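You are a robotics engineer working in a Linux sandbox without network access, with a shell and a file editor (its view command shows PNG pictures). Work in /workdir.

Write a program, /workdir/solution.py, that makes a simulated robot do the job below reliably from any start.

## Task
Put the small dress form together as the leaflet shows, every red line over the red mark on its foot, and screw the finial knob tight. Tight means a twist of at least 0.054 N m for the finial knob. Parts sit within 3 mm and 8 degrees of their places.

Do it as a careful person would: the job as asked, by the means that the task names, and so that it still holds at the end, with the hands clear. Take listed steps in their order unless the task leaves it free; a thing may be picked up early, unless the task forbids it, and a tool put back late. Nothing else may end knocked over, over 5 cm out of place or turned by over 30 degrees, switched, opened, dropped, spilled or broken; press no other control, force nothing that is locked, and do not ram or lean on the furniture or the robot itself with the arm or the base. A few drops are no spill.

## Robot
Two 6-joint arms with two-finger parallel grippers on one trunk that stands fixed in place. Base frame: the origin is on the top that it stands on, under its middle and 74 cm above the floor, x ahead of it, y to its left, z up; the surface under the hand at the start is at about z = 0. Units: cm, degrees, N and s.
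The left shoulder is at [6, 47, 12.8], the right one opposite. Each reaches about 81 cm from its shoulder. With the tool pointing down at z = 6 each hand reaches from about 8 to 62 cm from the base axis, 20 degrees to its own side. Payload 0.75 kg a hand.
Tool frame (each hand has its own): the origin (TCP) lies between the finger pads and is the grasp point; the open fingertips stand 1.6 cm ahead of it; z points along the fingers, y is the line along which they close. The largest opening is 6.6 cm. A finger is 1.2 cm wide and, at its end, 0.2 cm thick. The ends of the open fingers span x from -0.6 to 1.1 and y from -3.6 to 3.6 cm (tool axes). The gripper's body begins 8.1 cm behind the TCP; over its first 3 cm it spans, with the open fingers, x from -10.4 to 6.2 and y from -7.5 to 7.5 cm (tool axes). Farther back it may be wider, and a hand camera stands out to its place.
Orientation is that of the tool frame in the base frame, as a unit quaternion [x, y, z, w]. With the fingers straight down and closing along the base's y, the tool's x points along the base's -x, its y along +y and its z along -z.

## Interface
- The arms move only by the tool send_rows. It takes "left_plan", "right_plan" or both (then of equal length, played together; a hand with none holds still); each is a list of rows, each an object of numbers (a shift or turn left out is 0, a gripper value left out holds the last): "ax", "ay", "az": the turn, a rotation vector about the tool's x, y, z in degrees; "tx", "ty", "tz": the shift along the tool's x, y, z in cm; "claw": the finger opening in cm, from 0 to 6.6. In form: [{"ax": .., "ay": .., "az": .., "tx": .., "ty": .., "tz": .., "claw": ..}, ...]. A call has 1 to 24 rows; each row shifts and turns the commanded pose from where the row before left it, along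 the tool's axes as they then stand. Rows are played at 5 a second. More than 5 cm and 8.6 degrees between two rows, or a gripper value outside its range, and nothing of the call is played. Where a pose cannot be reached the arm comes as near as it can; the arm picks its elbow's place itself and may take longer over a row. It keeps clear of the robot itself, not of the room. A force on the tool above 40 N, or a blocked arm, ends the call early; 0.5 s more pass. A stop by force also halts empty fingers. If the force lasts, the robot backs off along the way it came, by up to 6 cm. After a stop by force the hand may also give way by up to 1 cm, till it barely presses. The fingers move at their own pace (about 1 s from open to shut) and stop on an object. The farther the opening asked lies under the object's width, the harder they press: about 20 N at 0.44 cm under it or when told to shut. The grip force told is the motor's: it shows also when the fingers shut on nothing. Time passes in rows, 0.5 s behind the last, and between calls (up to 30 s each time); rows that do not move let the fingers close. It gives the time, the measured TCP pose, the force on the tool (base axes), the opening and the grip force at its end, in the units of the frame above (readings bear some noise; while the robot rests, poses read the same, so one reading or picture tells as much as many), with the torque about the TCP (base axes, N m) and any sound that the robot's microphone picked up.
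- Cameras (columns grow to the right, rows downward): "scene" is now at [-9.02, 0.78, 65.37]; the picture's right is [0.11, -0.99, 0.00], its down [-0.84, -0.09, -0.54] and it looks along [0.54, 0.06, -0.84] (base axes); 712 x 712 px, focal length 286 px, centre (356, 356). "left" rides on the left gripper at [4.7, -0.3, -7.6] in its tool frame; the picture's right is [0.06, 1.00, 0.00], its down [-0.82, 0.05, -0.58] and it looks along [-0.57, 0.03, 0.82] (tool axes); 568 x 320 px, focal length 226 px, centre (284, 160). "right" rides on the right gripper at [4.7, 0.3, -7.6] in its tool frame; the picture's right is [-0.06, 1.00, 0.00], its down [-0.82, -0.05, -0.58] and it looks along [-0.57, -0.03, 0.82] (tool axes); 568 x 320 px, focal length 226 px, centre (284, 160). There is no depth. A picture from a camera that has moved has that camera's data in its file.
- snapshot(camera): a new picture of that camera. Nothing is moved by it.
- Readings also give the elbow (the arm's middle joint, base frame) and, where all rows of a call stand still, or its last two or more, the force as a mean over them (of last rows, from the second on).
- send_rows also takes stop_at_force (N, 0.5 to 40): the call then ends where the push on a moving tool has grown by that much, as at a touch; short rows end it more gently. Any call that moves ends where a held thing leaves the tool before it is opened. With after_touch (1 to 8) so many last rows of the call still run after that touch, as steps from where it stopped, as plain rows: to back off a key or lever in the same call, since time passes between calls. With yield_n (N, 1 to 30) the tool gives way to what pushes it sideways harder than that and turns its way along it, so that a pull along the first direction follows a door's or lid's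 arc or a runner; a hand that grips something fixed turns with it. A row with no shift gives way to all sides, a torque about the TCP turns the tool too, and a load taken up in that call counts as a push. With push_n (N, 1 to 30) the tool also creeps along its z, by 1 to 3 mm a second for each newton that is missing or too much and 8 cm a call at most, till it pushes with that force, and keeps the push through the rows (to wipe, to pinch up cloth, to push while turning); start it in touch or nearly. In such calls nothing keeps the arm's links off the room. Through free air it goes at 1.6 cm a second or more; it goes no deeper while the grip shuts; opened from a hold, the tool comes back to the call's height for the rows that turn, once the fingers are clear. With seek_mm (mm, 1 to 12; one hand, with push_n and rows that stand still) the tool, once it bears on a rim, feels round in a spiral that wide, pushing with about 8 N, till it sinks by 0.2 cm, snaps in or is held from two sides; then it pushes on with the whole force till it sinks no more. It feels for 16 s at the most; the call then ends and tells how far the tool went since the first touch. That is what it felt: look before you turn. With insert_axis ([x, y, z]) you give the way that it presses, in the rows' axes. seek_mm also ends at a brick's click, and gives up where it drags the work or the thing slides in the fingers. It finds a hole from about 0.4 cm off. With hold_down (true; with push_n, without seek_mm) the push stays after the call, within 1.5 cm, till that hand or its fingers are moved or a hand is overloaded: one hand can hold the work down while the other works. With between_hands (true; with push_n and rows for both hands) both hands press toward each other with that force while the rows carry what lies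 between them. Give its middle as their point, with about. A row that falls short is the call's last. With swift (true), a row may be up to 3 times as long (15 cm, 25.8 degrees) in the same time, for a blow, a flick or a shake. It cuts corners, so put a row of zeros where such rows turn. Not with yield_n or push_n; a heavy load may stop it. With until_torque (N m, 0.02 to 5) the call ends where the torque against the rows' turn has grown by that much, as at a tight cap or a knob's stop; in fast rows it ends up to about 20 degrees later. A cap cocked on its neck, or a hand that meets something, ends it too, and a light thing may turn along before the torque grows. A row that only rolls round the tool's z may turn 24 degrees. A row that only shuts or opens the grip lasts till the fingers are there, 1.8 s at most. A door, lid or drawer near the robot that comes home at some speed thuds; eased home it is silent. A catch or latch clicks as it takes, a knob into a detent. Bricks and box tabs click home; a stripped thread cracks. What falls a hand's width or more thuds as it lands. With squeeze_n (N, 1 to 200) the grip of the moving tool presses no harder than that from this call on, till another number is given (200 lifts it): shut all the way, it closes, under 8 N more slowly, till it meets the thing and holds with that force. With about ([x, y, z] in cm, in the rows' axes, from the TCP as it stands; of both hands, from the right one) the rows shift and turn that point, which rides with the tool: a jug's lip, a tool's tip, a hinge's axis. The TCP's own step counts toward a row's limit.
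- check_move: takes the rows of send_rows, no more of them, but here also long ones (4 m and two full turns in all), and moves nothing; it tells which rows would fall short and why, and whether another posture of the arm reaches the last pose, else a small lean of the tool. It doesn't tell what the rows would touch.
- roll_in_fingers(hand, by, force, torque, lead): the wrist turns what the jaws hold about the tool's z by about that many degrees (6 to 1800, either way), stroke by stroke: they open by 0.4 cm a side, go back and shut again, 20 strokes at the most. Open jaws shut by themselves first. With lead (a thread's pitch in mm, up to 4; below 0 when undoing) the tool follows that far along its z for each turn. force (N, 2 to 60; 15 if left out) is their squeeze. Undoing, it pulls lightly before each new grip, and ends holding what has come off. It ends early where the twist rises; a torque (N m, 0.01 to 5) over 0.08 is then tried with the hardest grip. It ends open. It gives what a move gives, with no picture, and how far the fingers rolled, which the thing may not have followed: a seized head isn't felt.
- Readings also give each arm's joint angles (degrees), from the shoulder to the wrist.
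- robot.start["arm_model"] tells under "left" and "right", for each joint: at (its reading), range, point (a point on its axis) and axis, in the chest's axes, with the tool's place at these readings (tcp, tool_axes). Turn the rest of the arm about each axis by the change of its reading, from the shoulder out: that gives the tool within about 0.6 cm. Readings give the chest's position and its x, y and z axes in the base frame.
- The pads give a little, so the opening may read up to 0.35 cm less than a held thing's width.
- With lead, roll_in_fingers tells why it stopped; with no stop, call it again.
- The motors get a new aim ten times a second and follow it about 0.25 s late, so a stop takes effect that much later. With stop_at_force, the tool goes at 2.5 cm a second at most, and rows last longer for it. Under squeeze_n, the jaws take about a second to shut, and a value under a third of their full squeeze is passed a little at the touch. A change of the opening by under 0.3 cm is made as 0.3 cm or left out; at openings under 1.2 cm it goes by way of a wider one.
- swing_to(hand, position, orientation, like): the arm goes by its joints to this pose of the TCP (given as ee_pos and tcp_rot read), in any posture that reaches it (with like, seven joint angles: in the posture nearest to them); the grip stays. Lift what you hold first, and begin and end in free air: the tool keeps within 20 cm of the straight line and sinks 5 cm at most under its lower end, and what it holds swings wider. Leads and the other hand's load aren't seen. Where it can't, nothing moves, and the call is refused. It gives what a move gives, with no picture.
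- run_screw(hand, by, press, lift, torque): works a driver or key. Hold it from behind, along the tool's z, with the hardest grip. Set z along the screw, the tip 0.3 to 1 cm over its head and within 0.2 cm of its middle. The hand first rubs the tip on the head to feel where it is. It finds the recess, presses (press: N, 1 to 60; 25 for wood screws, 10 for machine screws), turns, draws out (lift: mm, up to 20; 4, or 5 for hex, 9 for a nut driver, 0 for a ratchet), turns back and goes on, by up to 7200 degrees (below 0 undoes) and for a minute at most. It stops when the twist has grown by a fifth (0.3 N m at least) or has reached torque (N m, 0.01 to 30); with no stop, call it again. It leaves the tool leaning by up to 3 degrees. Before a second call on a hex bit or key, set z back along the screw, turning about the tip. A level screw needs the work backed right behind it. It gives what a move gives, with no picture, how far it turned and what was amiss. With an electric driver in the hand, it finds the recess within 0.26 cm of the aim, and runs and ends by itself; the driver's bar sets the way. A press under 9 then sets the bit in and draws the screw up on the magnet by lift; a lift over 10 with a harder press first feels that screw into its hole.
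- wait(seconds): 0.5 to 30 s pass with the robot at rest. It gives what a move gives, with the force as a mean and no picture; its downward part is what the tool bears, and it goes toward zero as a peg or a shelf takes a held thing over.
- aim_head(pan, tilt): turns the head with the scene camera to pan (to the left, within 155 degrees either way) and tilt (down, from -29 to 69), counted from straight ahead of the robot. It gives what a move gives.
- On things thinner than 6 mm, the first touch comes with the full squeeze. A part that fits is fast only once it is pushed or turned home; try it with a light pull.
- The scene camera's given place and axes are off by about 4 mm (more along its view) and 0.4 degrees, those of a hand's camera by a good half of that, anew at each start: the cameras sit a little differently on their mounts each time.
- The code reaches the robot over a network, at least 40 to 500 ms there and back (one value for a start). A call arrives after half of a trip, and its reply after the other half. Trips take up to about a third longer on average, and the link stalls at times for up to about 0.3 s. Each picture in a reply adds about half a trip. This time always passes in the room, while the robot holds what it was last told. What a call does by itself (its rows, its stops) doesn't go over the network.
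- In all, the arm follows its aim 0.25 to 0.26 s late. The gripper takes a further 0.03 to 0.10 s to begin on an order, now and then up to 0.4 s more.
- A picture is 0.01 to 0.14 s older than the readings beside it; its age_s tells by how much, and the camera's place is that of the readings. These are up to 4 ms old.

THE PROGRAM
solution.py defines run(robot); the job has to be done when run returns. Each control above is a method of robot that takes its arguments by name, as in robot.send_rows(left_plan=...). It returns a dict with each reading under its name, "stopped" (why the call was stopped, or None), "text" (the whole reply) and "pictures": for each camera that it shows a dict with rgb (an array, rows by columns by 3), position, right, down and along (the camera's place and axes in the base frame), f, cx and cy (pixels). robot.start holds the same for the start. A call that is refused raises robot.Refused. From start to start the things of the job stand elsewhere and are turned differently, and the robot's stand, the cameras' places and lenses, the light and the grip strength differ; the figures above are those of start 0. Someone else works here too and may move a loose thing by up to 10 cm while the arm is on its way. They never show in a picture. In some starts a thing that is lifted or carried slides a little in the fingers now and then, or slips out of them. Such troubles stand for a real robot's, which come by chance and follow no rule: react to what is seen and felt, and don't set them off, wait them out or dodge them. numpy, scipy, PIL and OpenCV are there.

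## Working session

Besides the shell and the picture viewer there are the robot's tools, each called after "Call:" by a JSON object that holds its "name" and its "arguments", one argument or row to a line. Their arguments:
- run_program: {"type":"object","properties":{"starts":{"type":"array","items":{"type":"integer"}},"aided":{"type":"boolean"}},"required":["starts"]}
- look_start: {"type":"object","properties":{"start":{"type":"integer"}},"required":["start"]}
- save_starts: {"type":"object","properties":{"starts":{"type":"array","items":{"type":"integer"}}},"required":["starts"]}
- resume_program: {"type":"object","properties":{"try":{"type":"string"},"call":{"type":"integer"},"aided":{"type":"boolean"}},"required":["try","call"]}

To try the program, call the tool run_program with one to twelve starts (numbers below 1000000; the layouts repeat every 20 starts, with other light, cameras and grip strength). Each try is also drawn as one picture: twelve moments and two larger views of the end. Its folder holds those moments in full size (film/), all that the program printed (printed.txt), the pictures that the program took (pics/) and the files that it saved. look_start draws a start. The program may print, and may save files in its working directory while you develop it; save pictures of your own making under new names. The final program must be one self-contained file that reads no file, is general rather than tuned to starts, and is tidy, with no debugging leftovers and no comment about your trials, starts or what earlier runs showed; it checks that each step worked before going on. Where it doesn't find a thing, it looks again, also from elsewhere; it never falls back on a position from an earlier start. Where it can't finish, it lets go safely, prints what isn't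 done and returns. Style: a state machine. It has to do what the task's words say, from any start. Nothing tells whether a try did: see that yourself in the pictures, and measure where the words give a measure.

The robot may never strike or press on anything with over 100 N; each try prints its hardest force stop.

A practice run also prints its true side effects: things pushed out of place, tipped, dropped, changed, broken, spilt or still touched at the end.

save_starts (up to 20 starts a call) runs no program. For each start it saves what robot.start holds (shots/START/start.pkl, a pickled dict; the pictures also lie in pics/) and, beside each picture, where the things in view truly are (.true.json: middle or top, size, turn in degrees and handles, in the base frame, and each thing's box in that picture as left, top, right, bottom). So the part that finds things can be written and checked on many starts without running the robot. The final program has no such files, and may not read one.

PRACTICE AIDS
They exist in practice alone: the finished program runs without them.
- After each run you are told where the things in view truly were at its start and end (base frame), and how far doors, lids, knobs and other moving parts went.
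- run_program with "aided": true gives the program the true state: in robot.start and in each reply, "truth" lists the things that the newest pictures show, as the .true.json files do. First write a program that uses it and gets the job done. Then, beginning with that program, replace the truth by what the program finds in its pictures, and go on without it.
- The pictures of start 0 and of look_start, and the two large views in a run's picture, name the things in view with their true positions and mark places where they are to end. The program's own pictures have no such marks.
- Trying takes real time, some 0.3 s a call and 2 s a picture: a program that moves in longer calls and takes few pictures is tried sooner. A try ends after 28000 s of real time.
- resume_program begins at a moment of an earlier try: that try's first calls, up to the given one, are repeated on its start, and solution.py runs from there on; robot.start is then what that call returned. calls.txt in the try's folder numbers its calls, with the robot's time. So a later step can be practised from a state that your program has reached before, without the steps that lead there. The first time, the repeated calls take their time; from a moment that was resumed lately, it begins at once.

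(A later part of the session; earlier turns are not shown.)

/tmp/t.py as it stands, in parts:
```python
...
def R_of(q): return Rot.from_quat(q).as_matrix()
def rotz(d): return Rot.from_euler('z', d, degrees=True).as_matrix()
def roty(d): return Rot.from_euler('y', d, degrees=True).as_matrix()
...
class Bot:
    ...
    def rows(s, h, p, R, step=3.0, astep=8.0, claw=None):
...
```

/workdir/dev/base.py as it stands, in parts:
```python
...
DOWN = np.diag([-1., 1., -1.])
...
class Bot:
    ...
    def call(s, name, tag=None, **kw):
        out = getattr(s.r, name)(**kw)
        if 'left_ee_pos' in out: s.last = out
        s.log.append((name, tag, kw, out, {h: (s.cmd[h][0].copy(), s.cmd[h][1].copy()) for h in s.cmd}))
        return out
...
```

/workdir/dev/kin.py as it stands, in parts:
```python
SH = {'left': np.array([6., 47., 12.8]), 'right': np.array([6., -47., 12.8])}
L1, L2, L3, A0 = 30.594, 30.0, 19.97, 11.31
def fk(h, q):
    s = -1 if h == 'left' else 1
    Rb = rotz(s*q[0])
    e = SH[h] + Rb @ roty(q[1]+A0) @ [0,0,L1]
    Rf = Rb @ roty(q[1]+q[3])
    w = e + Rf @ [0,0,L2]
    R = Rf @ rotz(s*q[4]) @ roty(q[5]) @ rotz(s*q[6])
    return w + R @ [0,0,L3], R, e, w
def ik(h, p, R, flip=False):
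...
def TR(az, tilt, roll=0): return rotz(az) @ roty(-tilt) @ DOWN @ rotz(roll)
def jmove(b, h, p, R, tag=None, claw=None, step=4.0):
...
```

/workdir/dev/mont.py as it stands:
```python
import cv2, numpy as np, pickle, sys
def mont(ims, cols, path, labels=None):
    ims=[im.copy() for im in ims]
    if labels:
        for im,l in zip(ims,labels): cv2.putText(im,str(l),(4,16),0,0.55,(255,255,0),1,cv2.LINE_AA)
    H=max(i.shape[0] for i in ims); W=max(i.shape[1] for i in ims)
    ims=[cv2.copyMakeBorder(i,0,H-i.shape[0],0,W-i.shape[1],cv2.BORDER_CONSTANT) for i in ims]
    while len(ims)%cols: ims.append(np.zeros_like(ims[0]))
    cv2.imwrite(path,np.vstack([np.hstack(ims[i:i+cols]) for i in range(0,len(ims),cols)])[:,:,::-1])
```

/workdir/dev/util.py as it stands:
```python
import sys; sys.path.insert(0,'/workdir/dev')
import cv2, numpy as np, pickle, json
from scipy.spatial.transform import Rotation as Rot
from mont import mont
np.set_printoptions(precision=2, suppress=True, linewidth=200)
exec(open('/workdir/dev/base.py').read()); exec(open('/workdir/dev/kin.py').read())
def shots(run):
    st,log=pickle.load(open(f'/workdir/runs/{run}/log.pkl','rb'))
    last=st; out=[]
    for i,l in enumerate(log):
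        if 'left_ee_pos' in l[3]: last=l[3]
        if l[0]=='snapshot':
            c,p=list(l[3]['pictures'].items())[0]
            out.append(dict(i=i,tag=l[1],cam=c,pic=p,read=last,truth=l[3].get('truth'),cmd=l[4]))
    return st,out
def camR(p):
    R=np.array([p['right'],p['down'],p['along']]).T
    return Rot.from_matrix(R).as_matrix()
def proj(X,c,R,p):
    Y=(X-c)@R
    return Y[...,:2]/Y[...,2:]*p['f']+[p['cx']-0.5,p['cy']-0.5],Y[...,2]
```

View /workdir/pics/m.png

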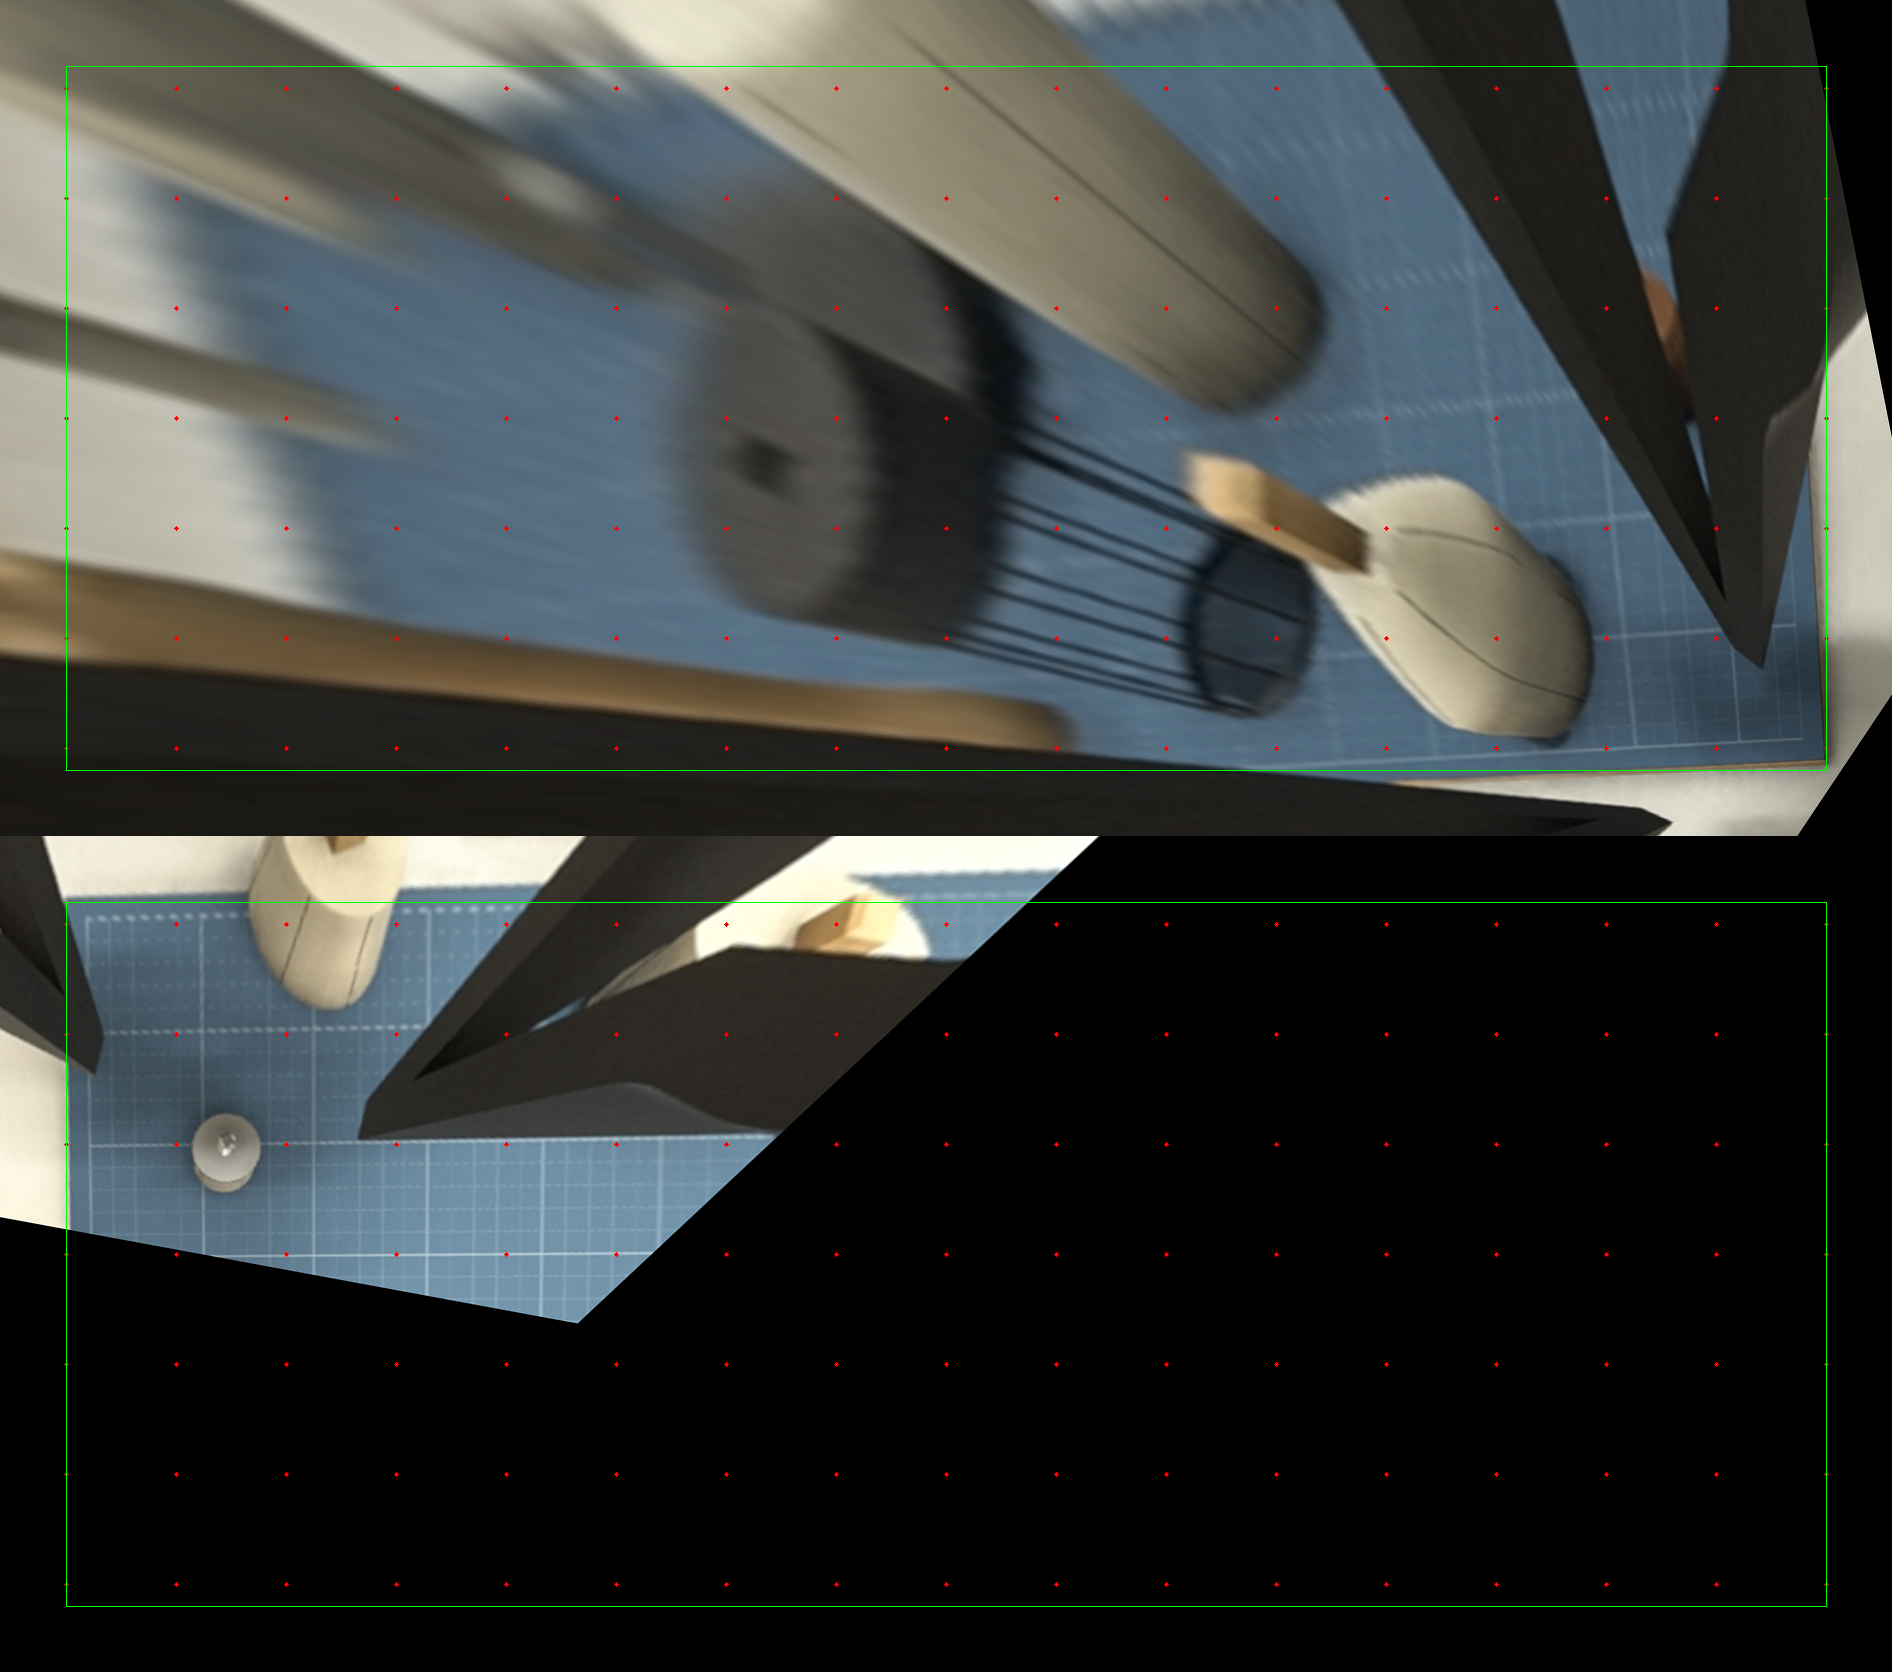

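```bash
cd /workdir; cat > dev/grid.py <<'EOF'
def skew_cross(a,b): return np.cross(a,b)
def sample(img, uv):
    sh = uv.shape[:-1]
    m = np.ascontiguousarray(uv.reshape(sh[0], -1, 2), np.float32)
    out = cv2.remap(img, m, None, cv2.INTER_LINEAR, borderMode=cv2.BORDER_REPLICATE)
    return out.reshape(sh + img.shape[2:])
def grid_points(step=0.5):
    P=[];T=[]
    for u in np.arange(-39,37,5):
        v=np.arange(-14.75,15,step); P.append(np.c_[np.full_like(v,u),v,0*v]); T.append(np.tile([0,1.,0],(len(v),1)))
    for v in np.arange(-15,16,5):
        u=np.arange(-38.75,39,step); P.append(np.c_[u,np.full_like(u,v),0*u]); T.append(np.tile([1.,0,0],(len(u),1)))
    return np.vstack(P),np.vstack(T)
GP,GT=grid_points()
def ridge_map(rgb):
    im=cv2.GaussianBlur(rgb.astype(np.float32),(0,0),0.8)
    med=cv2.medianBlur(rgb,9).astype(np.float32)
    blue=((med[...,2]-med[...,0])/(med[...,2]+med[...,0]+10)>0.10)
    blue=cv2.erode(blue.astype(np.uint8),np.ones((5,5)))
    r=(im[...,0]+im[...,1]-med[...,0]-med[...,1])/(med[...,0]+med[...,1]+10)
    return (np.clip(r,0,0.4)*blue).astype(np.float32), blue.astype(np.float32)
def fit_grid(p, c, R, cb, Rb, pivot, sa=3.0, sp=0.4, n=1500, seed=0):
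    rm,blue=ridge_map(p['rgb']); H,W=rm.shape
    X=GP@Rb.T+cb; T=GT@Rb.T
    uv,z=proj(X,c,R,p)
    uv2,_=proj(X+np.cross(T,[0,0,1.]),c,R,p)
    keep=(z>3)&(z<55)&(uv[:,0]>-20)&(uv[:,0]<W+20)&(uv[:,1]>-20)&(uv[:,1]<H+20)
    X=X[keep];T=T[keep]
    if len(X)<30: return None
    rng=np.random.default_rng(seed)
    rb=cv2.GaussianBlur(rm,(0,0),2.0); rb=(rb-cv2.GaussianBlur(rm,(0,0),7))*blue
    rb=cv2.copyMakeBorder(rb[1:-1,1:-1],1,1,1,1,cv2.BORDER_CONSTANT)
    def score(D):
        dR=Rot.from_rotvec(D[:,3:]).as_matrix()
        Rs=dR@R; cs=pivot+dR@(c-pivot)+D[:,:3]
        Y=(X[None,::2]-cs[:,None])@Rs
        uv=Y[...,:2]/Y[...,2:]*p['f']+[p['cx']-.5,p['cy']-.5]
        return sample(rb,uv).sum(1),cs,Rs
    sig=np.r_[[sp]*3,[np.radians(sa)]*3]
    D=rng.normal(size=(n,6))*sig; D[0]=0
    for it in range(5):
        s,cs,Rs=score(D)
        o=np.argsort(-s)[:40]
        if it==4: break
        D=np.vstack([D[o],np.repeat(D[o],15,0)+rng.normal(size=(600,6))*sig*0.35*0.6**it])
    c1,R1=cs[o[0]],Rs[o[0]]
    for rad in (5,4,3,2,2):
        uv,z=proj(X,c1,R1,p); t=proj(X+T*0.05,c1,R1,p)[0]-uv; t/=np.linalg.norm(t,axis=1)[:,None]; nn=np.c_[-t[:,1],t[:,0]]
        ks=np.arange(-rad,rad+.1,.5)
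        pts=uv[:,None,None]+ks[None,:,None,None]*nn[:,None,None]+np.arange(-2,3)[None,None,:,None]*t[:,None,None]
        pr=sample(rm,pts).mean(2); bl=sample(blue,pts).mean((1,2))
        k=pr[:,1:-1].argmax(1)+1; i=np.arange(len(k))
        a,b,cc=pr[i,k-1],pr[i,k],pr[i,k+1]
        good=(b>0.06)&(b>=a)&(b>=cc)&(bl>.9)&(uv[:,0]>3)&(uv[:,0]<W-4)&(uv[:,1]>3)&(uv[:,1]<H-4)
        d=ks[k]+0.25*(a-cc)/np.minimum(a-2*b+cc,-1e-6)
        Y=(X-c1)@R1
        g=(np.c_[nn*p['f']/Y[:,2:],-(nn*Y[:,:2]).sum(1)*p['f']/Y[:,2]**2])@R1.T
        J=-np.c_[g,np.cross(X-c1,g)][good]; d=d[good]
        if len(d)<20: return None
        x=np.zeros(6)
        for _ in range(6):
            r=d-J@x; w=1/(1+(r/(0.15*rad))**2)
            Hs=(J*w[:,None]).T@J
            x=np.linalg.solve(Hs+np.diag(0.1/sig**2),(J*w[:,None]).T@d)
        c1=c1+x[:3]; R1=Rot.from_rotvec(x[3:]).as_matrix()@R1
    return dict(c=c1,R=R1,n=len(d),rms=np.median(abs(r))*1.48,frac=(abs(r)<.7).sum()/max(1,((bl>.9)&(uv[:,0]>3)&(uv[:,0]<W-4)&(uv[:,1]>3)&(uv[:,1]<H-4)).sum()),cov=np.linalg.inv(Hs+np.diag(0.1/sig**2))*0.3**2)
EOF
cat > /tmp/a.py <<'EOF'
exec(open('/workdir/dev/util.py').read()); exec(open('/workdir/dev/grid.py').read())
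st,S=shots('004_start0')
B=[t for t in st['truth'] if 'board' in t['name']][0]
Rb=rotz(B['yaw']); cb=np.array([*B['centre'][:2],0.9])
res={}
import time; t0=time.time()
for s in S:
    if s['cam']=='scene': continue
    p=s['pic']; h=s['cam']; tcp=np.array(s['read'][h+'_ee_pos']); Rt=R_of(s['read'][h+'_tcp_rot'])
    R=camR(p); r=fit_grid(p,p['position'],R,cb,Rb,tcp)
    if r is None: print(s['i'],'none'); continue
    dR=r['R']@R.T; dt=r['c']+dR@(tcp-p['position'])-tcp
    rv=Rot.from_matrix(dR).as_rotvec(degrees=True)
    sd=np.sqrt(np.diag(r['cov']))
    res[s['i']]=r
    if s['i']%2==0 : print(s['i'],h[0],s['tag'],r['n'],'%.2f %.2f'%(r['rms'],r['frac']),'dt',dt,'rv',rv,'tool',Rt.T@rv,'sd %.3f %.2f'%(sd[:3].max(),np.degrees(sd[3:]).max()))
print(time.time()-t0)
pickle.dump(res,open('/workdir/dev/cams004.pkl','wb'))
EOF
python3 /tmp/a.py
```

```text
6 r turned 0 0 581 0.09 0.74 dt [ 0.05 -0.74  0.95] rv [ 0.04  3.69 -1.07] tool [-3.54  1.16  0.97] sd 0.008 0.02
10 r turned 0 -90 446 0.07 0.86 dt [-0.02 -0.47  0.96] rv [ 0.12  3.68 -1.09] tool [1.06 3.56 0.99] sd 0.008 0.02
22 r turned 30 -45 376 0.09 0.65 dt [ 0.27 -0.91  0.33] rv [-0.28  3.23 -2.69] tool [0.37 3.01 2.92] sd 0.015 0.04
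26 r turned 30 0 323 0.08 0.46 dt [ 0.28 -0.82  0.48] rv [ 0.05  3.67 -1.92] tool [-2.04  1.15  3.42] sd 0.014 0.03
30 r turned 30 45 278 0.09 0.72 dt [ 0.32 -0.56  1.03] rv [ 0.97  3.76 -0.84] tool [-2.1  -2.54  2.22] sd 0.017 0.04
36 r turned 50 50 313 0.06 0.56 dt [ 0.63 -0.41  1.28] rv [ 2.2   3.32 -0.62] tool [-0.57 -3.6   1.71] sd 0.021 0.04
40 r turned 50 0 236 0.07 0.39 dt [ 0.46 -0.73  0.18] rv [-0.05  3.01 -2.39] tool [-0.03  1.04  3.7 ] sd 0.016 0.04
44 r turned 50 -50 340 0.09 0.42 dt [ 0.7  -1.11  0.16] rv [ 0.04  2.41 -3.68] tool [2.27 2.22 3.05] sd 0.016 0.04
48 r hem 0 0 443 0.07 0.67 dt [-0.17 -0.51  0.74] rv [ 0.53  3.56 -1.86] tool [-3.36  1.26  1.88] sd 0.009 0.02
52 r hem 0 -90 404 0.07 0.96 dt [-0.17 -0.25  0.74] rv [ 0.58  3.47 -1.86] tool [1.17 3.31 1.87] sd 0.007 0.02
62 r hem 30 -90 253 0.06 0.66 dt [-0.09 -0.6   0.34] rv [-0.07  3.05 -2.84] tool [2.76 2.62 1.7 ] sd 0.009 0.03
66 r hem 30 -45 309 0.09 0.79 dt [ 0.16 -0.87  0.21] rv [ 0.03  2.78 -3.29] tool [0.99 2.65 3.25] sd 0.009 0.03
70 r hem 30 0 226 0.10 0.42 dt [ 0.13 -0.69  0.3 ] rv [ 0.47  3.43 -2.4 ] tool [-1.56  1.27  3.7 ] sd 0.011 0.03
74 r hem 30 45 256 0.08 0.52 dt [ 0.23 -0.31  0.87] rv [ 1.77  3.44 -1.24] tool [-1.79 -2.64  2.51] sd 0.013 0.04
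78 r hem 30 90 284 0.05 0.76 dt [ 0.38 -0.27  1.08] rv [ 1.61  3.4  -0.95] tool [ 0.28 -3.74  0.98] sd 0.014 0.05
82 r hem 50 50 191 0.06 0.39 dt [ 0.7  -0.19  1.15] rv [ 2.87  2.52 -1.22] tool [ 0.14 -3.57  1.81] sd 0.019 0.04
86 r hem 50 -50 237 0.13 0.44 dt [ 0.51 -1.06  0.17] rv [ 0.29  1.81 -4.03] tool [2.72 1.69 3.06] sd 0.014 0.04
90 r hip 0 0 457 0.06 0.93 dt [-0.22 -0.44  0.65] rv [ 1.26  3.43 -1.54] tool [-3.36  1.43  1.55] sd 0.008 0.02
94 r hip 0 -90 409 0.06 1.00 dt [-0.17 -0.16  0.64] rv [ 1.22  3.36 -1.55] tool [1.39 3.28 1.57] sd 0.008 0.02
104 r hip 30 -90 292 0.05 0.87 dt [-0.19 -0.48  0.21] rv [ 0.61  3.11 -2.61] tool [2.75 2.67 1.46] sd 0.008 0.03
108 r hip 30 -45 249 0.12 0.90 dt [-0.01 -0.81  0.07] rv [ 0.61  2.85 -3.15] tool [0.98 2.8  3.11] sd 0.010 0.04
112 r hip 30 0 312 0.05 0.78 dt [ 0.04 -0.67  0.19] rv [ 1.16  3.31 -2.23] tool [-1.63  1.4   3.56] sd 0.008 0.03
116 r hip 30 45 255 0.08 0.45 dt [ 0.17 -0.35  0.76] rv [ 2.19  3.09 -1.12] tool [-2.02 -2.31  2.49] sd 0.013 0.03
120 r hip 30 90 302 0.08 0.59 dt [ 0.33 -0.38  0.97] rv [ 2.07  3.04 -0.7 ] tool [-0.1  -3.63  0.9 ] sd 0.009 0.03
124 r hip 50 50 210 0.08 0.37 dt [ 0.63 -0.33  1.03] rv [ 3.16  2.06 -1.03] tool [-0.22 -3.4   1.93] sd 0.016 0.04
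128 r hip 50 -50 215 0.10 0.79 dt [ 0.3  -1.11  0.02] rv [ 0.62  1.92 -3.98] tool [2.76 1.91 2.94] sd 0.014 0.04
132 r shoulder 0 0 374 0.08 0.72 dt [-0.33 -0.34  0.6 ] rv [ 0.85  3.37 -2.21] tool [-3.18  1.36  2.25] sd 0.008 0.03
136 r shoulder 0 -90 326 0.07 1.00 dt [-0.31 -0.05  0.57] rv [ 0.89  3.28 -2.21] tool [1.26 3.13 2.26] sd 0.011 0.03
146 r shoulder 30 -90 240 0.07 0.87 dt [-0.24 -0.53  0.31] rv [-0.12  2.75 -3.2 ] tool [3.13 2.08 1.92] sd 0.015 0.04
150 r shoulder 30 -45 297 0.09 0.73 dt [-0.06 -0.81  0.11] rv [ 0.07  2.58 -3.47] tool [1.42 2.5  3.23] sd 0.011 0.03
154 r shoulder 30 0 261 0.06 0.61 dt [-0.14 -0.55  0.21] rv [ 0.77  3.31 -2.49] tool [-1.59  1.49  3.6 ] sd 0.011 0.03
158 r shoulder 30 45 240 0.10 0.51 dt [ 0.13 -0.06  0.79] rv [ 2.29  2.96 -1.53] tool [-1.7  -2.67  2.52] sd 0.012 0.04
162 r shoulder 30 90 190 0.05 0.86 dt [0.35 0.03 0.95] rv [ 2.06  2.96 -1.58] tool [ 0.47 -3.67  1.34] sd 0.013 0.04
166 r shoulder 50 50 192 0.07 0.57 dt [ 0.75 -0.05  0.99] rv [ 3.12  1.58 -1.62] tool [ 0.51 -3.42  1.7 ] sd 0.016 0.05
170 r shoulder 50 0 195 0.07 0.51 dt [-0.19 -0.19  0.34] rv [ 1.71  3.18 -2.01] tool [-2.36 -0.06  3.4 ] sd 0.016 0.04
174 r shoulder 50 -50 153 0.09 0.39 dt [-0.26 -0.18  0.35] rv [ 1.27  3.11 -2.37] tool [-2.26  0.56  3.39] sd 0.020 0.05
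178 r finial 0 0 189 0.05 0.99 dt [-0.17 -0.16  0.77] rv [ 1.03  3.15 -2.42] tool [-3.91 -1.1   0.62] sd 0.007 0.03
182 r finial 0 -90 285 0.05 1.00 dt [-0.3 -0.   0.7] rv [ 1.08  3.09 -2.18] tool [-1.14  3.71  0.64] sd 0.008 0.03
192 r finial 30 -90 242 0.07 0.98 dt [-0.42 -0.51  0.25] rv [ 0.42  2.74 -3.15] tool [0.18 3.76 1.86] sd 0.010 0.03
196 r finial 30 -45 307 0.05 0.86 dt [-0.31 -0.46  0.37] rv [ 0.94  3.13 -2.59] tool [-2.57  1.93  2.66] sd 0.007 0.02
200 r finial 30 0 394 0.06 0.47 dt [-0.04 -0.17  0.74] rv [ 1.83  3.1  -1.77] tool [-3.04 -1.84  1.86] sd 0.007 0.02
204 r finial 30 45 198 0.09 0.50 dt [ 0.33 -0.14  0.93] rv [ 1.89  3.02 -1.5 ] tool [-1.02 -3.72  0.32] sd 0.009 0.03
208 r finial 30 90 151 0.07 0.73 dt [ 0.41 -0.17  0.92] rv [ 1.71  3.15 -1.33] tool [ 0.23 -3.77 -0.57] sd 0.011 0.05
212 r finial 50 50 250 0.09 0.49 dt [ 0.49 -0.18  0.99] rv [ 2.61  2.44 -1.34] tool [-0.84 -3.67  0.59] sd 0.009 0.03
216 r finial 50 0 323 0.06 0.66 dt [-0.01 -0.18  0.55] rv [ 2.27  2.89 -1.6 ] tool [-2.51 -1.1   2.92] sd 0.008 0.03
220 r finial 50 -50 240 0.06 0.89 dt [ 0.   -0.95  0.09] rv [ 0.31  2.13 -3.83] tool [0.75 2.9  3.21] sd 0.010 0.03
224 r foot 30 -45 156 0.11 0.78 dt [ 0.06 -0.65  0.88] rv [-0.6   3.33 -2.15] tool [-2.08  2.67  2.15] sd 0.026 0.06
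228 r foot 30 0 171 0.04 0.70 dt [ 0.22 -0.56  1.13] rv [ 0.1   3.79 -1.27] tool [-3.44 -0.44  2.  ] sd 0.018 0.07
232 none
236 r foot 50 50 66 0.05 0.58 dt [ 0.6  -0.33  1.42] rv [ 1.58  3.55 -0.77] tool [-1.64 -3.54  0.72] sd 0.130 0.49
240 r foot 50 0 177 0.06 0.44 dt [ 0.31 -0.63  0.76] rv [ 0.03  3.67 -1.84] tool [-2.3   0.42  3.38] sd 0.020 0.06
244 r foot 50 -50 123 0.10 0.22 dt [ 0.32 -0.88  0.52] rv [-0.59  2.84 -3.08] tool [0.25 3.29 2.65] sd 0.029 0.07
250 l foot 0 0 329 0.06 0.90 dt [ 0.21  0.18 -0.33] rv [ 1.69  0.31 -0.19] tool [-0.8   1.52  0.16] sd 0.010 0.02
254 l foot 0 -90 336 0.06 0.84 dt [-0.15  0.47 -0.29] rv [ 1.54  0.4  -0.13] tool [1.46 0.64 0.12] sd 0.007 0.02
264 l foot 30 -90 266 0.11 0.65 dt [-0.36  0.3  -0.16] rv [ 1.36  0.73 -0.85] tool [ 1.74  0.27 -0.04] sd 0.010 0.02
268 l foot 30 -45 252 0.07 0.69 dt [-0.26 -0.04 -0.33] rv [ 1.13  0.82 -1.06] tool [1.36 1.   0.44] sd 0.014 0.03
272 l foot 30 0 227 0.06 0.76 dt [ 0.25 -0.04 -0.37] rv [ 1.55  0.44 -0.43] tool [-0.29  1.5   0.68] sd 0.012 0.03
276 l foot 30 45 191 0.19 0.81 dt [ 0.79  0.27 -0.14] rv [ 1.58 -0.41  0.38] tool [-1.59 -0.2   0.49] sd 0.015 0.06
280 l foot 30 90 239 0.08 0.80 dt [0.68 0.59 0.07] rv [ 1.55 -0.2   0.62] tool [-1.28 -1.09  0.01] sd 0.009 0.03
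284 l foot 50 50 179 0.19 0.66 dt [0.97 0.15 0.28] rv [ 1.01 -1.14  0.75] tool [-1.24 -1.11  0.33] sd 0.026 0.05
288 l foot 50 -50 246 0.08 0.61 dt [-0.45 -0.26 -0.02] rv [ 0.33  0.9  -1.65] tool [1.88 0.12 0.33] sd 0.015 0.03
292 l turned 0 0 456 0.10 0.69 dt [ 0.29  0.27 -0.31] rv [ 1.59 -0.18 -0.29] tool [-0.76  1.41  0.3 ] sd 0.009 0.02
296 l turned 0 -90 139 0.04 0.94 dt [ 0.03  0.63 -0.28] rv [ 1.47 -0.03 -0.25] tool [1.35 0.58 0.26] sd 0.037 0.11
306 l turned 30 -90 140 0.04 0.82 dt [-0.28  0.57 -0.11] rv [ 1.4   0.48 -0.94] tool [1.75 0.06 0.09] sd 0.024 0.08
310 l turned 30 -45 200 0.07 0.73 dt [-0.31  0.19 -0.29] rv [ 1.16  0.61 -1.12] tool [1.45 0.81 0.47] sd 0.021 0.06
314 l turned 30 0 233 0.10 0.54 dt [ 0.26  0.09 -0.41] rv [ 1.51 -0.   -0.43] tool [-0.26  1.4   0.67] sd 0.015 0.04
318 l turned 30 45 442 0.09 0.72 dt [ 0.9   0.22 -0.08] rv [ 1.28 -0.85  0.36] tool [-1.48 -0.28  0.47] sd 0.012 0.03
322 l turned 30 90 354 0.09 0.63 dt [0.9  0.54 0.1 ] rv [ 1.37 -0.76  0.45] tool [-1.07 -1.22  0.12] sd 0.016 0.04
326 l turned 50 50 292 0.15 0.43 dt [1.05 0.07 0.34] rv [ 0.44 -1.37  0.54] tool [-0.94 -1.17  0.32] sd 0.017 0.04
330 l turned 50 0 190 0.11 0.56 dt [-0.13 -0.2  -0.5 ] rv [ 1.67 -0.34 -0.93] tool [0.11 1.42 1.32] sd 0.017 0.04
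334 l turned 50 -50 136 0.06 0.66 dt [-0.51  0.01  0.01] rv [ 0.39  0.91 -1.63] tool [ 1.88 -0.11  0.29] sd 0.025 0.06
338 l bust 0 0 194 0.07 0.88 dt [ 0.24 -0.   -0.29] rv [ 1.62  0.79 -0.22] tool [-0.86  1.59  0.22] sd 0.024 0.08
342 l bust 0 -90 431 0.10 0.76 dt [-0.19  0.18 -0.29] rv [ 1.42  0.81 -0.26] tool [1.48 0.7  0.26] sd 0.008 0.02
352 l bust 30 -90 244 0.11 0.49 dt [-0.41 -0.06 -0.14] rv [ 1.11  1.15 -1.04] tool [1.89 0.24 0.11] sd 0.011 0.03
356 l bust 30 -45 246 0.12 0.68 dt [-0.22 -0.33 -0.28] rv [ 0.71  1.13 -1.15] tool [1.44 0.88 0.49] sd 0.011 0.04
360 l bust 30 0 101 0.05 0.95 dt [ 0.31 -0.2  -0.4 ] rv [ 1.42  0.93 -0.47] tool [-0.29  1.58  0.71] sd 0.018 0.07
364 l bust 30 45 197 0.13 0.98 dt [ 0.77  0.24 -0.12] rv [1.82 0.08 0.48] tool [-1.8  -0.22  0.49] sd 0.012 0.05
368 l bust 30 90 206 0.05 0.86 dt [0.61 0.54 0.09] rv [1.67 0.19 0.45] tool [-1.19 -1.25  0.18] sd 0.012 0.04
372 l bust 50 50 142 0.07 0.87 dt [0.93 0.19 0.35] rv [ 1.27 -0.81  0.7 ] tool [-1.18 -1.11  0.35] sd 0.026 0.07
376 l bust 50 -50 184 0.12 0.49 dt [-0.34 -0.55  0.01] rv [-0.21  0.9  -1.67] tool [ 1.87 -0.15  0.35] sd 0.016 0.05
380 l waist 0 0 81 0.04 0.91 dt [ 0.27 -0.1  -0.31] rv [ 1.37  1.43 -0.3 ] tool [-0.88  1.78  0.28] sd 0.060 0.21
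384 l waist 0 -90 375 0.09 0.68 dt [-0.24 -0.04 -0.22] rv [ 1.15  1.18 -0.31] tool [1.47 0.75 0.3 ] sd 0.010 0.03
394 l waist 30 -90 230 0.10 0.46 dt [-0.35 -0.31 -0.06] rv [ 0.56  1.35 -1.02] tool [1.77 0.13 0.13] sd 0.017 0.05
398 l waist 30 -45 203 0.09 0.87 dt [-0.06 -0.63 -0.27] rv [ 0.41  1.27 -1.19] tool [1.41 0.96 0.55] sd 0.015 0.04
402 l waist 30 0 83 0.05 0.94 dt [ 0.35 -0.26 -0.36] rv [ 1.12  1.2  -0.45] tool [-0.4   1.48  0.74] sd 0.035 0.14
406 l waist 30 45 64 0.08 1.00 dt [ 0.59  0.52 -0.06] rv [1.07 0.22 0.04] tool [-0.93 -0.31  0.5 ] sd 0.036 0.12
410 l waist 30 90 140 0.15 0.97 dt [0.4  0.51 0.09] rv [1.77 0.54 0.35] tool [-1.07 -1.53  0.22] sd 0.022 0.06
414 l waist 50 50 52 0.05 0.98 dt [0.84 0.5  0.33] rv [ 1.27 -0.7   0.39] tool [-0.72 -1.29  0.28] sd 0.076 0.17
418 l waist 50 -50 187 0.06 0.41 dt [-0.07 -0.87  0.06] rv [-0.3   0.79 -1.64] tool [1.8  0.01 0.39] sd 0.018 0.04
422 l neck 0 0 216 0.06 0.90 dt [ 0.26 -0.07 -0.29] rv [ 1.25  1.19 -0.4 ] tool [-0.87  1.49  0.39] sd 0.013 0.04
426 l neck 0 -90 554 0.10 0.76 dt [-0.21 -0.02 -0.23] rv [ 1.02  1.17 -0.42] tool [1.4  0.67 0.42] sd 0.007 0.02
436 l neck 30 -90 318 0.10 0.53 dt [-0.33 -0.32 -0.06] rv [ 0.1   1.43 -1.09] tool [ 1.77 -0.31  0.22] sd 0.010 0.03
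440 l neck 30 -45 312 0.07 0.70 dt [-0.02 -0.68 -0.22] rv [ 0.04  1.24 -1.3 ] tool [1.58 0.64 0.57] sd 0.008 0.03
444 l neck 30 0 212 0.10 0.85 dt [ 0.39 -0.22 -0.39] rv [ 1.07  1.3  -0.5 ] tool [-0.34  1.54  0.76] sd 0.013 0.05
448 l neck 30 45 175 0.05 0.91 dt [ 0.76  0.39 -0.03] rv [1.7  0.34 0.31] tool [-1.58 -0.54  0.56] sd 0.014 0.05
452 l neck 30 90 174 0.12 0.98 dt [0.54 0.77 0.18] rv [1.18 0.59 0.27] tool [-0.89 -0.98  0.21] sd 0.016 0.06
456 l neck 50 50 119 0.12 0.94 dt [0.96 0.35 0.4 ] rv [ 1.56 -0.8   0.53] tool [-0.92 -1.55  0.32] sd 0.026 0.06
464 none
466 none
468 none
470 none
472 none
9.028692483901978
```

```bash
cd /workdir; cat > /tmp/a.py <<'EOF'
exec(open('/workdir/dev/util.py').read())
from scipy.optimize import least_squares
st,S=shots('004_start0'); res=pickle.load(open('/workdir/dev/cams004.pkl','rb'))
def grav(h,q):
    p,R,e,w=fk(h,q); s=-1 if h=='left' else 1
    Rb=rotz(s*q[0]); Rf=Rb@roty(q[1]+q[3]); ax=[Rb[:,1],Rb[:,1],Rf[:,2]*s,(Rf@rotz(s*q[4]))[:,1]]
    g=np.array([0,0,-1.]); mh=w+R[:,2]*9; mf=(e+w)/2; mu=(SH[h]+e)/2
    t2=ax[0]@(np.cross(mu-SH[h],g)*0.8+np.cross(mf-SH[h],g)*0.9+np.cross(mh-SH[h],g)*0.9)
    t4=ax[1]@(np.cross(mf-e,g)*0.9+np.cross(mh-e,g)*0.9)
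    t5=ax[2]@np.cross(mh-w,g)*0.9; t6=ax[3]@np.cross(mh-w,g)*0.9
    return np.array([t2,t4,t5,t6])*0.098
for h in ('right','left'):
  D=[s for s in S if s['cam']==h and s['i'] in res and res[s['i']]['n']>140]
  Q=[]
  for s in D:
    q=ik(h,s['read'][h+'_ee_pos'],R_of(s['read'][h+'_tcp_rot'])); q0=np.array(s['read'][h+'_joint angles'])
    Q.append(q0)
  G=[grav(h,q) for q in Q]
  for mode in (0,1,2):
    def f(x,show=False):
        out=[]
        for s,q,g in zip(D,Q,G):
            dq=np.array([x[0],x[1],0,x[2],x[3],x[4],x[5]])
            if mode>0: dq[[1,3,4,5]]+=x[15:19]*g
            if mode>1: dq[[1,3,4,5]]+=x[19:23]*np.tanh(g/0.1)
            p0,R0=fk(h,q)[:2]; p1,R1=fk(h,q+dq)[:2]
            pc=s['pic']['position']; Rc=camR(s['pic'])
            cl=R0.T@(pc-p0)+x[6:9]; Rl=R0.T@Rc@Rot.from_rotvec(x[9:12],degrees=True).as_matrix()
            c=p1+R1@cl; R=R1@Rl
            r=res[s['i']]; Rz=rotz(x[14]); ct=Rz@(r['c']-[36,4,0])+[36+x[12],4+x[13],0]; Rt=Rz@r['R']
            out.append(np.r_[(c-ct)/0.05,Rot.from_matrix(R@Rt.T).as_rotvec(degrees=True)/0.1])
        out=np.array(out)
        if show: return out*[.05,.05,.05,.1,.1,.1]
        return np.r_[out.ravel(),x/np.r_[[3]*6,[.2]*3,[.3]*3,.05,.05,.3,[2]*8]]
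    o=least_squares(f,np.zeros(23),loss='soft_l1')
    print(h,mode,'off',o.x[:6],'cam',o.x[6:12],'board',o.x[12:15],'sag',o.x[15:]); e=f(o.x,True); print('  rms',e.std(0),'max',abs(e).max(0))
EOF
python3 /tmp/a.py
```

```text
right 0 off [-1.44 -0.28 -0.36  3.27  1.96  0.01] cam [ 0.19  0.08 -0.27  0.04  0.29  0.21] board [-0.05 -0.1  -0.53] sag [0. 0. 0. 0. 0. 0. 0. 0.]
  rms [0.07 0.05 0.16 0.2  0.13 0.12] max [0.33 0.14 0.34 0.5  0.38 0.36]
right 1 off [-1.44 -0.3   1.01  3.3   1.97  0.07] cam [ 0.19  0.09 -0.26 -0.02  0.25  0.17] board [-0.05 -0.11 -0.6 ] sag [ 0.   -0.37  0.32  0.11  0.    0.    0.    0.  ]
  rms [0.06 0.07 0.14 0.18 0.12 0.12] max [0.35 0.25 0.34 0.55 0.4  0.38]
right 2 off [-1.44 -0.21  0.69  3.3   1.98  0.07] cam [ 0.19  0.08 -0.26 -0.02  0.25  0.17] board [-0.05 -0.11 -0.6 ] sag [ 0.   -0.37  0.43 -0.26 -0.09  0.3  -0.03  0.12]
  rms [0.07 0.07 0.15 0.18 0.12 0.12] max [0.35 0.25 0.35 0.55 0.41 0.4 ]
left 0 off [-0.3  -0.03  0.06 -0.72  1.54  0.27] cam [-0.26 -0.2   0.29 -0.04  0.09  0.09] board [-0.1   0.27  0.68] sag [0. 0. 0. 0. 0. 0. 0. 0.]
  rms [0.06 0.07 0.04 0.17 0.07 0.09] max [0.34 0.28 0.12 0.8  0.35 0.52]
left 1 off [-0.31 -0.11 -0.   -0.72  1.53  0.28] cam [-0.26 -0.2   0.29 -0.06  0.09  0.09] board [-0.1   0.29  0.69] sag [0.01 0.03 0.1  0.   0.   0.   0.   0.  ]
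  rms [0.06 0.07 0.04 0.17 0.07 0.09] max [0.35 0.29 0.11 0.82 0.34 0.52]
left 2 off [-0.31 -0.08 -0.01 -0.72  1.53  0.28] cam [-0.26 -0.2   0.29 -0.06  0.09  0.09] board [-0.1   0.29  0.69] sag [ 0.01  0.03  0.14  0.04 -0.03 -0.   -0.02 -0.01]
  rms [0.06 0.07 0.04 0.17 0.07 0.09] max [0.34 0.29 0.11 0.81 0.34 0.52]
```

```bash
cd /workdir; cat > /tmp/a.py <<'EOF'
exec(open('/workdir/dev/util.py').read())
from scipy.optimize import least_squares
st,S=shots('004_start0'); res=pickle.load(open('/workdir/dev/cams004.pkl','rb'))
def frames(h,q):
    p,R,e,w=fk(h,q); s=-1 if h=='left' else 1
    Rb=rotz(s*q[0]); Ru=Rb@roty(q[1]+A0); Rf=Rb@roty(q[1]+q[3]); Rw=Rf@rotz(s*q[4]); Rp=Rw@roty(q[5])
    return [(SH[h],np.eye(3)),(SH[h],Rb),(SH[h],Ru),(e,Rf),(w,Rw),(w,Rp),(p,R)]
names=['base','turret','upper','fore','roll','pitch','tool']
for h in ('right','left'):
  D=[s for s in S if s['cam']==h and s['i'] in res and res[s['i']]['n']>140]
  A=[];y=[]
  for s in D:
    q=np.array(s['read'][h+'_joint angles']); F=frames(h,q)
    pc=s['pic']['position']; Rc=camR(s['pic']); r=res[s['i']]
    y.append(np.r_[r['c']-pc,Rot.from_matrix(r['R']@Rc.T).as_rotvec(degrees=True)])
    cols=[]
    for o,R in F:
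        for k in range(3): cols.append(np.r_[R[:,k],0,0,0])
        for k in range(3): cols.append(np.r_[np.cross(R[:,k],r['c']-o)*np.pi/180,R[:,k]])
    A.append(np.array(cols).T)
  A=np.array(A);y=np.array(y)
  W=np.array([1/.03]*3+[1/.06]*3)
  An=(A*W[None,:,None]).reshape(-1,42); yn=(y*W).ravel()
  pri=np.tile([.2,.2,.2,.3,.3,.3],7); pri[[11,16,22,29,34,41]]=3
  w=np.ones(len(yn))
  for it in range(10):
    x=np.linalg.solve((An*w[:,None]).T@An+np.diag(1/pri**2),(An*w[:,None]).T@yn); r=yn-An@x; w=1/(1+(r/2)**2)
  print(h); 
  for n,v in zip(names,x.reshape(7,6)): print(n,v)
  e=y-A@x; print('rms',e.std(0),'mad',np.median(abs(e),0)*1.48)
  for s,ee in zip(D,e):
      if np.abs(ee*W).max()>4: print(s['i'],s['tag'],ee,s['read'][h+'_joint angles'])
EOF
python3 /tmp/a.py
```

```text
right
base [ 0.37 -0.07 -0.02  0.11  0.79 -0.01]
turret [-0.01 -0.02 -0.02  0.06 -0.01 -0.88]
upper [-0.   -0.02 -0.   -0.02 -0.62  0.01]
fore [-0.07 -0.02 -0.01  0.   -0.43  0.03]
roll [ 0.02  0.   -0.01 -0.12  0.02  2.57]
pitch [-0.02  0.   -0.14 -0.04  2.02  0.  ]
tool [ 0.2   0.05 -0.14 -0.04 -0.03  0.25]
rms [0.04 0.02 0.02 0.04 0.06 0.04] mad [0.02 0.02 0.02 0.03 0.03 0.03]
40 turned 50 0 [-0.28  0.07  0.01 -0.   -0.3   0.19] [71.2, 1.7, 0.0, 125.3, -4.7, 3.5, 4.3]
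left
base [ 0.67  0.02 -0.11  0.12  0.08 -0.  ]
turret [-0.01  0.02 -0.11  0.12 -0.   -0.36]
upper [-0.    0.02  0.04 -0.01 -0.17 -0.03]
fore [-0.07  0.02 -0.04  0.06  0.06  0.01]
roll [-0.07  0.   -0.04 -0.08  0.02  0.65]
pitch [ 0.04  0.    0.13  0.05  1.55 -0.  ]
tool [-0.27 -0.18  0.13 -0.13 -0.08 -0.23]
rms [0.06 0.07 0.03 0.17 0.07 0.09] mad [0.01 0.03 0.03 0.06 0.04 0.03]
330 turned 50 0 [-0.39 -0.1  -0.07  0.05 -0.35 -0.5 ] [68.0, -10.9, 0.0, 140.3, -7.7, 0.9, 7.6]
431 neck 0 90 [ 0.04  0.34  0.05 -0.91  0.19  0.02] [14.8, 6.3, 0.0, 107.4, 0.7, 65.9, 88.6]
452 neck 30 90 [-0.01  0.19  0.1  -0.52  0.09  0.01] [35.5, 12.7, 0.0, 105.2, -28.8, 74.3, 120.9]
```

```bash
cd /workdir; cat > /tmp/a.py <<'EOF'
exec(open('/workdir/dev/util.py').read())
st,log=pickle.load(open('/workdir/runs/004_start0/log.pkl','rb'))
h='left'
prev=None; rows=[]
for i,l in enumerate(log):
    if l[0]!='send_rows' or h+'_plan' not in l[2]: continue
    if i+1<len(log) and log[i+1][0]=='send_rows' and len(l[2][h+'_plan'])==24: continue
    qc=ik(h,*l[4][h]); qm=np.array(l[3][h+'_joint angles'])
    if prev is not None: rows.append((qc,qm,qc-prev))
    prev=qc
qc,qm,dq=map(np.array,zip(*rows))
W=330;ims=[]
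for j in (0,1,3,4,5,6):
    im=np.full((400,600,3),255,np.uint8)
    cv2.line(im,(0,200),(600,200),(0,0,0)); cv2.line(im,(300,0),(300,400),(0,0,0))
    for y in (-1,1): cv2.line(im,(0,200+y*100),(600,200+y*100),(200,200,200))
    for a,b,c in zip(dq[:,j],qm[:,j]-qc[:,j],qc[:,1]):
        cv2.circle(im,(int(300+np.sign(a)*np.sqrt(abs(a))*40),int(200-b*100)),2,(int(np.clip(128+c*3,0,255)),0,int(np.clip(128-c*3,0,255))),-1)
    ims.append(im)
mont(ims,3,'/workdir/pics/m.png',[f'j{j}' for j in (0,1,3,4,5,6)])
EOF
python3 /tmp/a.py
```

```text
(no output)
```

View /workdir/pics/m.png

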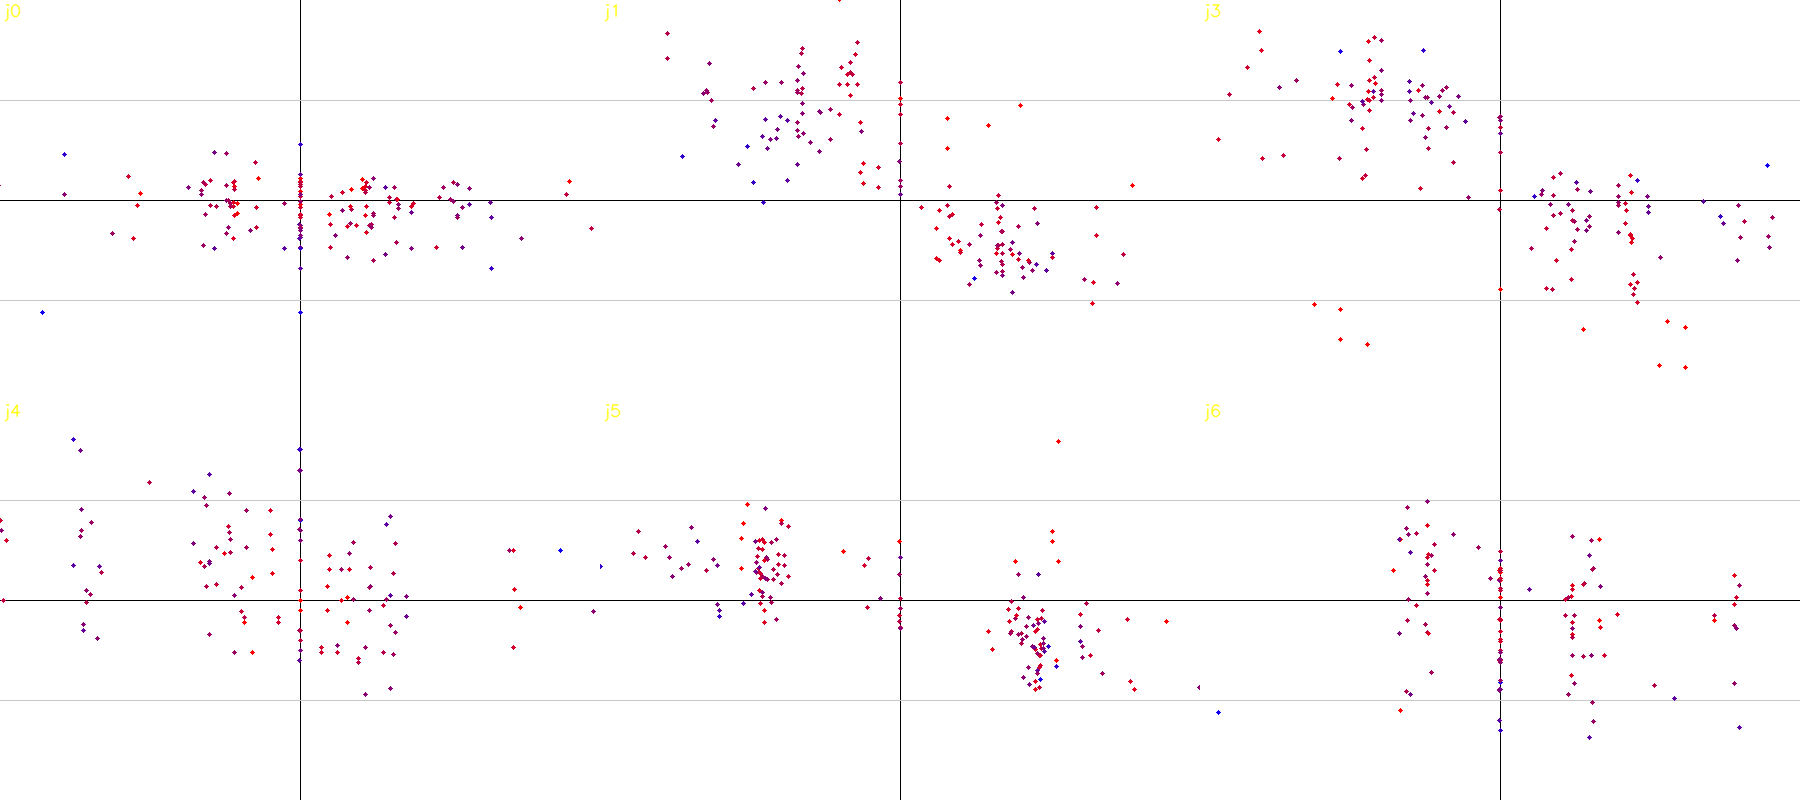

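```bash
cd /workdir; cat > dev/e3.py <<'EOF'
def run(robot):
    b = Bot(robot)
    data = []
    for h in ('left','right'): b.cmd[h] = (b.cmd[h][0], DOWN)
    def step(h, q, tag, still=0):
        p, R = fk(h, q)[:2]
        rows = b.rows(h, p, R) + [{}]*still; b.cmd[h] = (p, R)
        o = b.call('send_rows', **{h+'_plan': rows})
        data.append((tag, h, q.copy(), o))
    jmove(b, 'left', [30, 35, 25], TR(0,0))
    for k,(p, R) in enumerate([([28,-15,28], TR(55,0)), ([28,-15,8], TR(55,0)), ([35,0,15], TR(80,30))]):
        h = 'right'
        jmove(b, h, p, R)
        q = ik(h, np.array(p,float), R)
        for i in range(3):
            data.append((f'{k} wait', h, q.copy(), b.call('wait', seconds=1.0)))
        d = np.array([1,1,0,1,1,1,1.])
        for sgn, n in ((1,14),(-1,20),(1,16)):
            for i in range(n):
                q = q + sgn*0.15*d
                step(h, q, f'{k} {sgn}')
        for i in range(2):
            data.append((f'{k} wait', h, q.copy(), b.call('wait', seconds=2.0)))
    pickle.dump(data, open('data.pkl','wb'))
EOF
cat dev/base.py dev/kin.py dev/e3.py > solution.py
```

```text
(no output)
```

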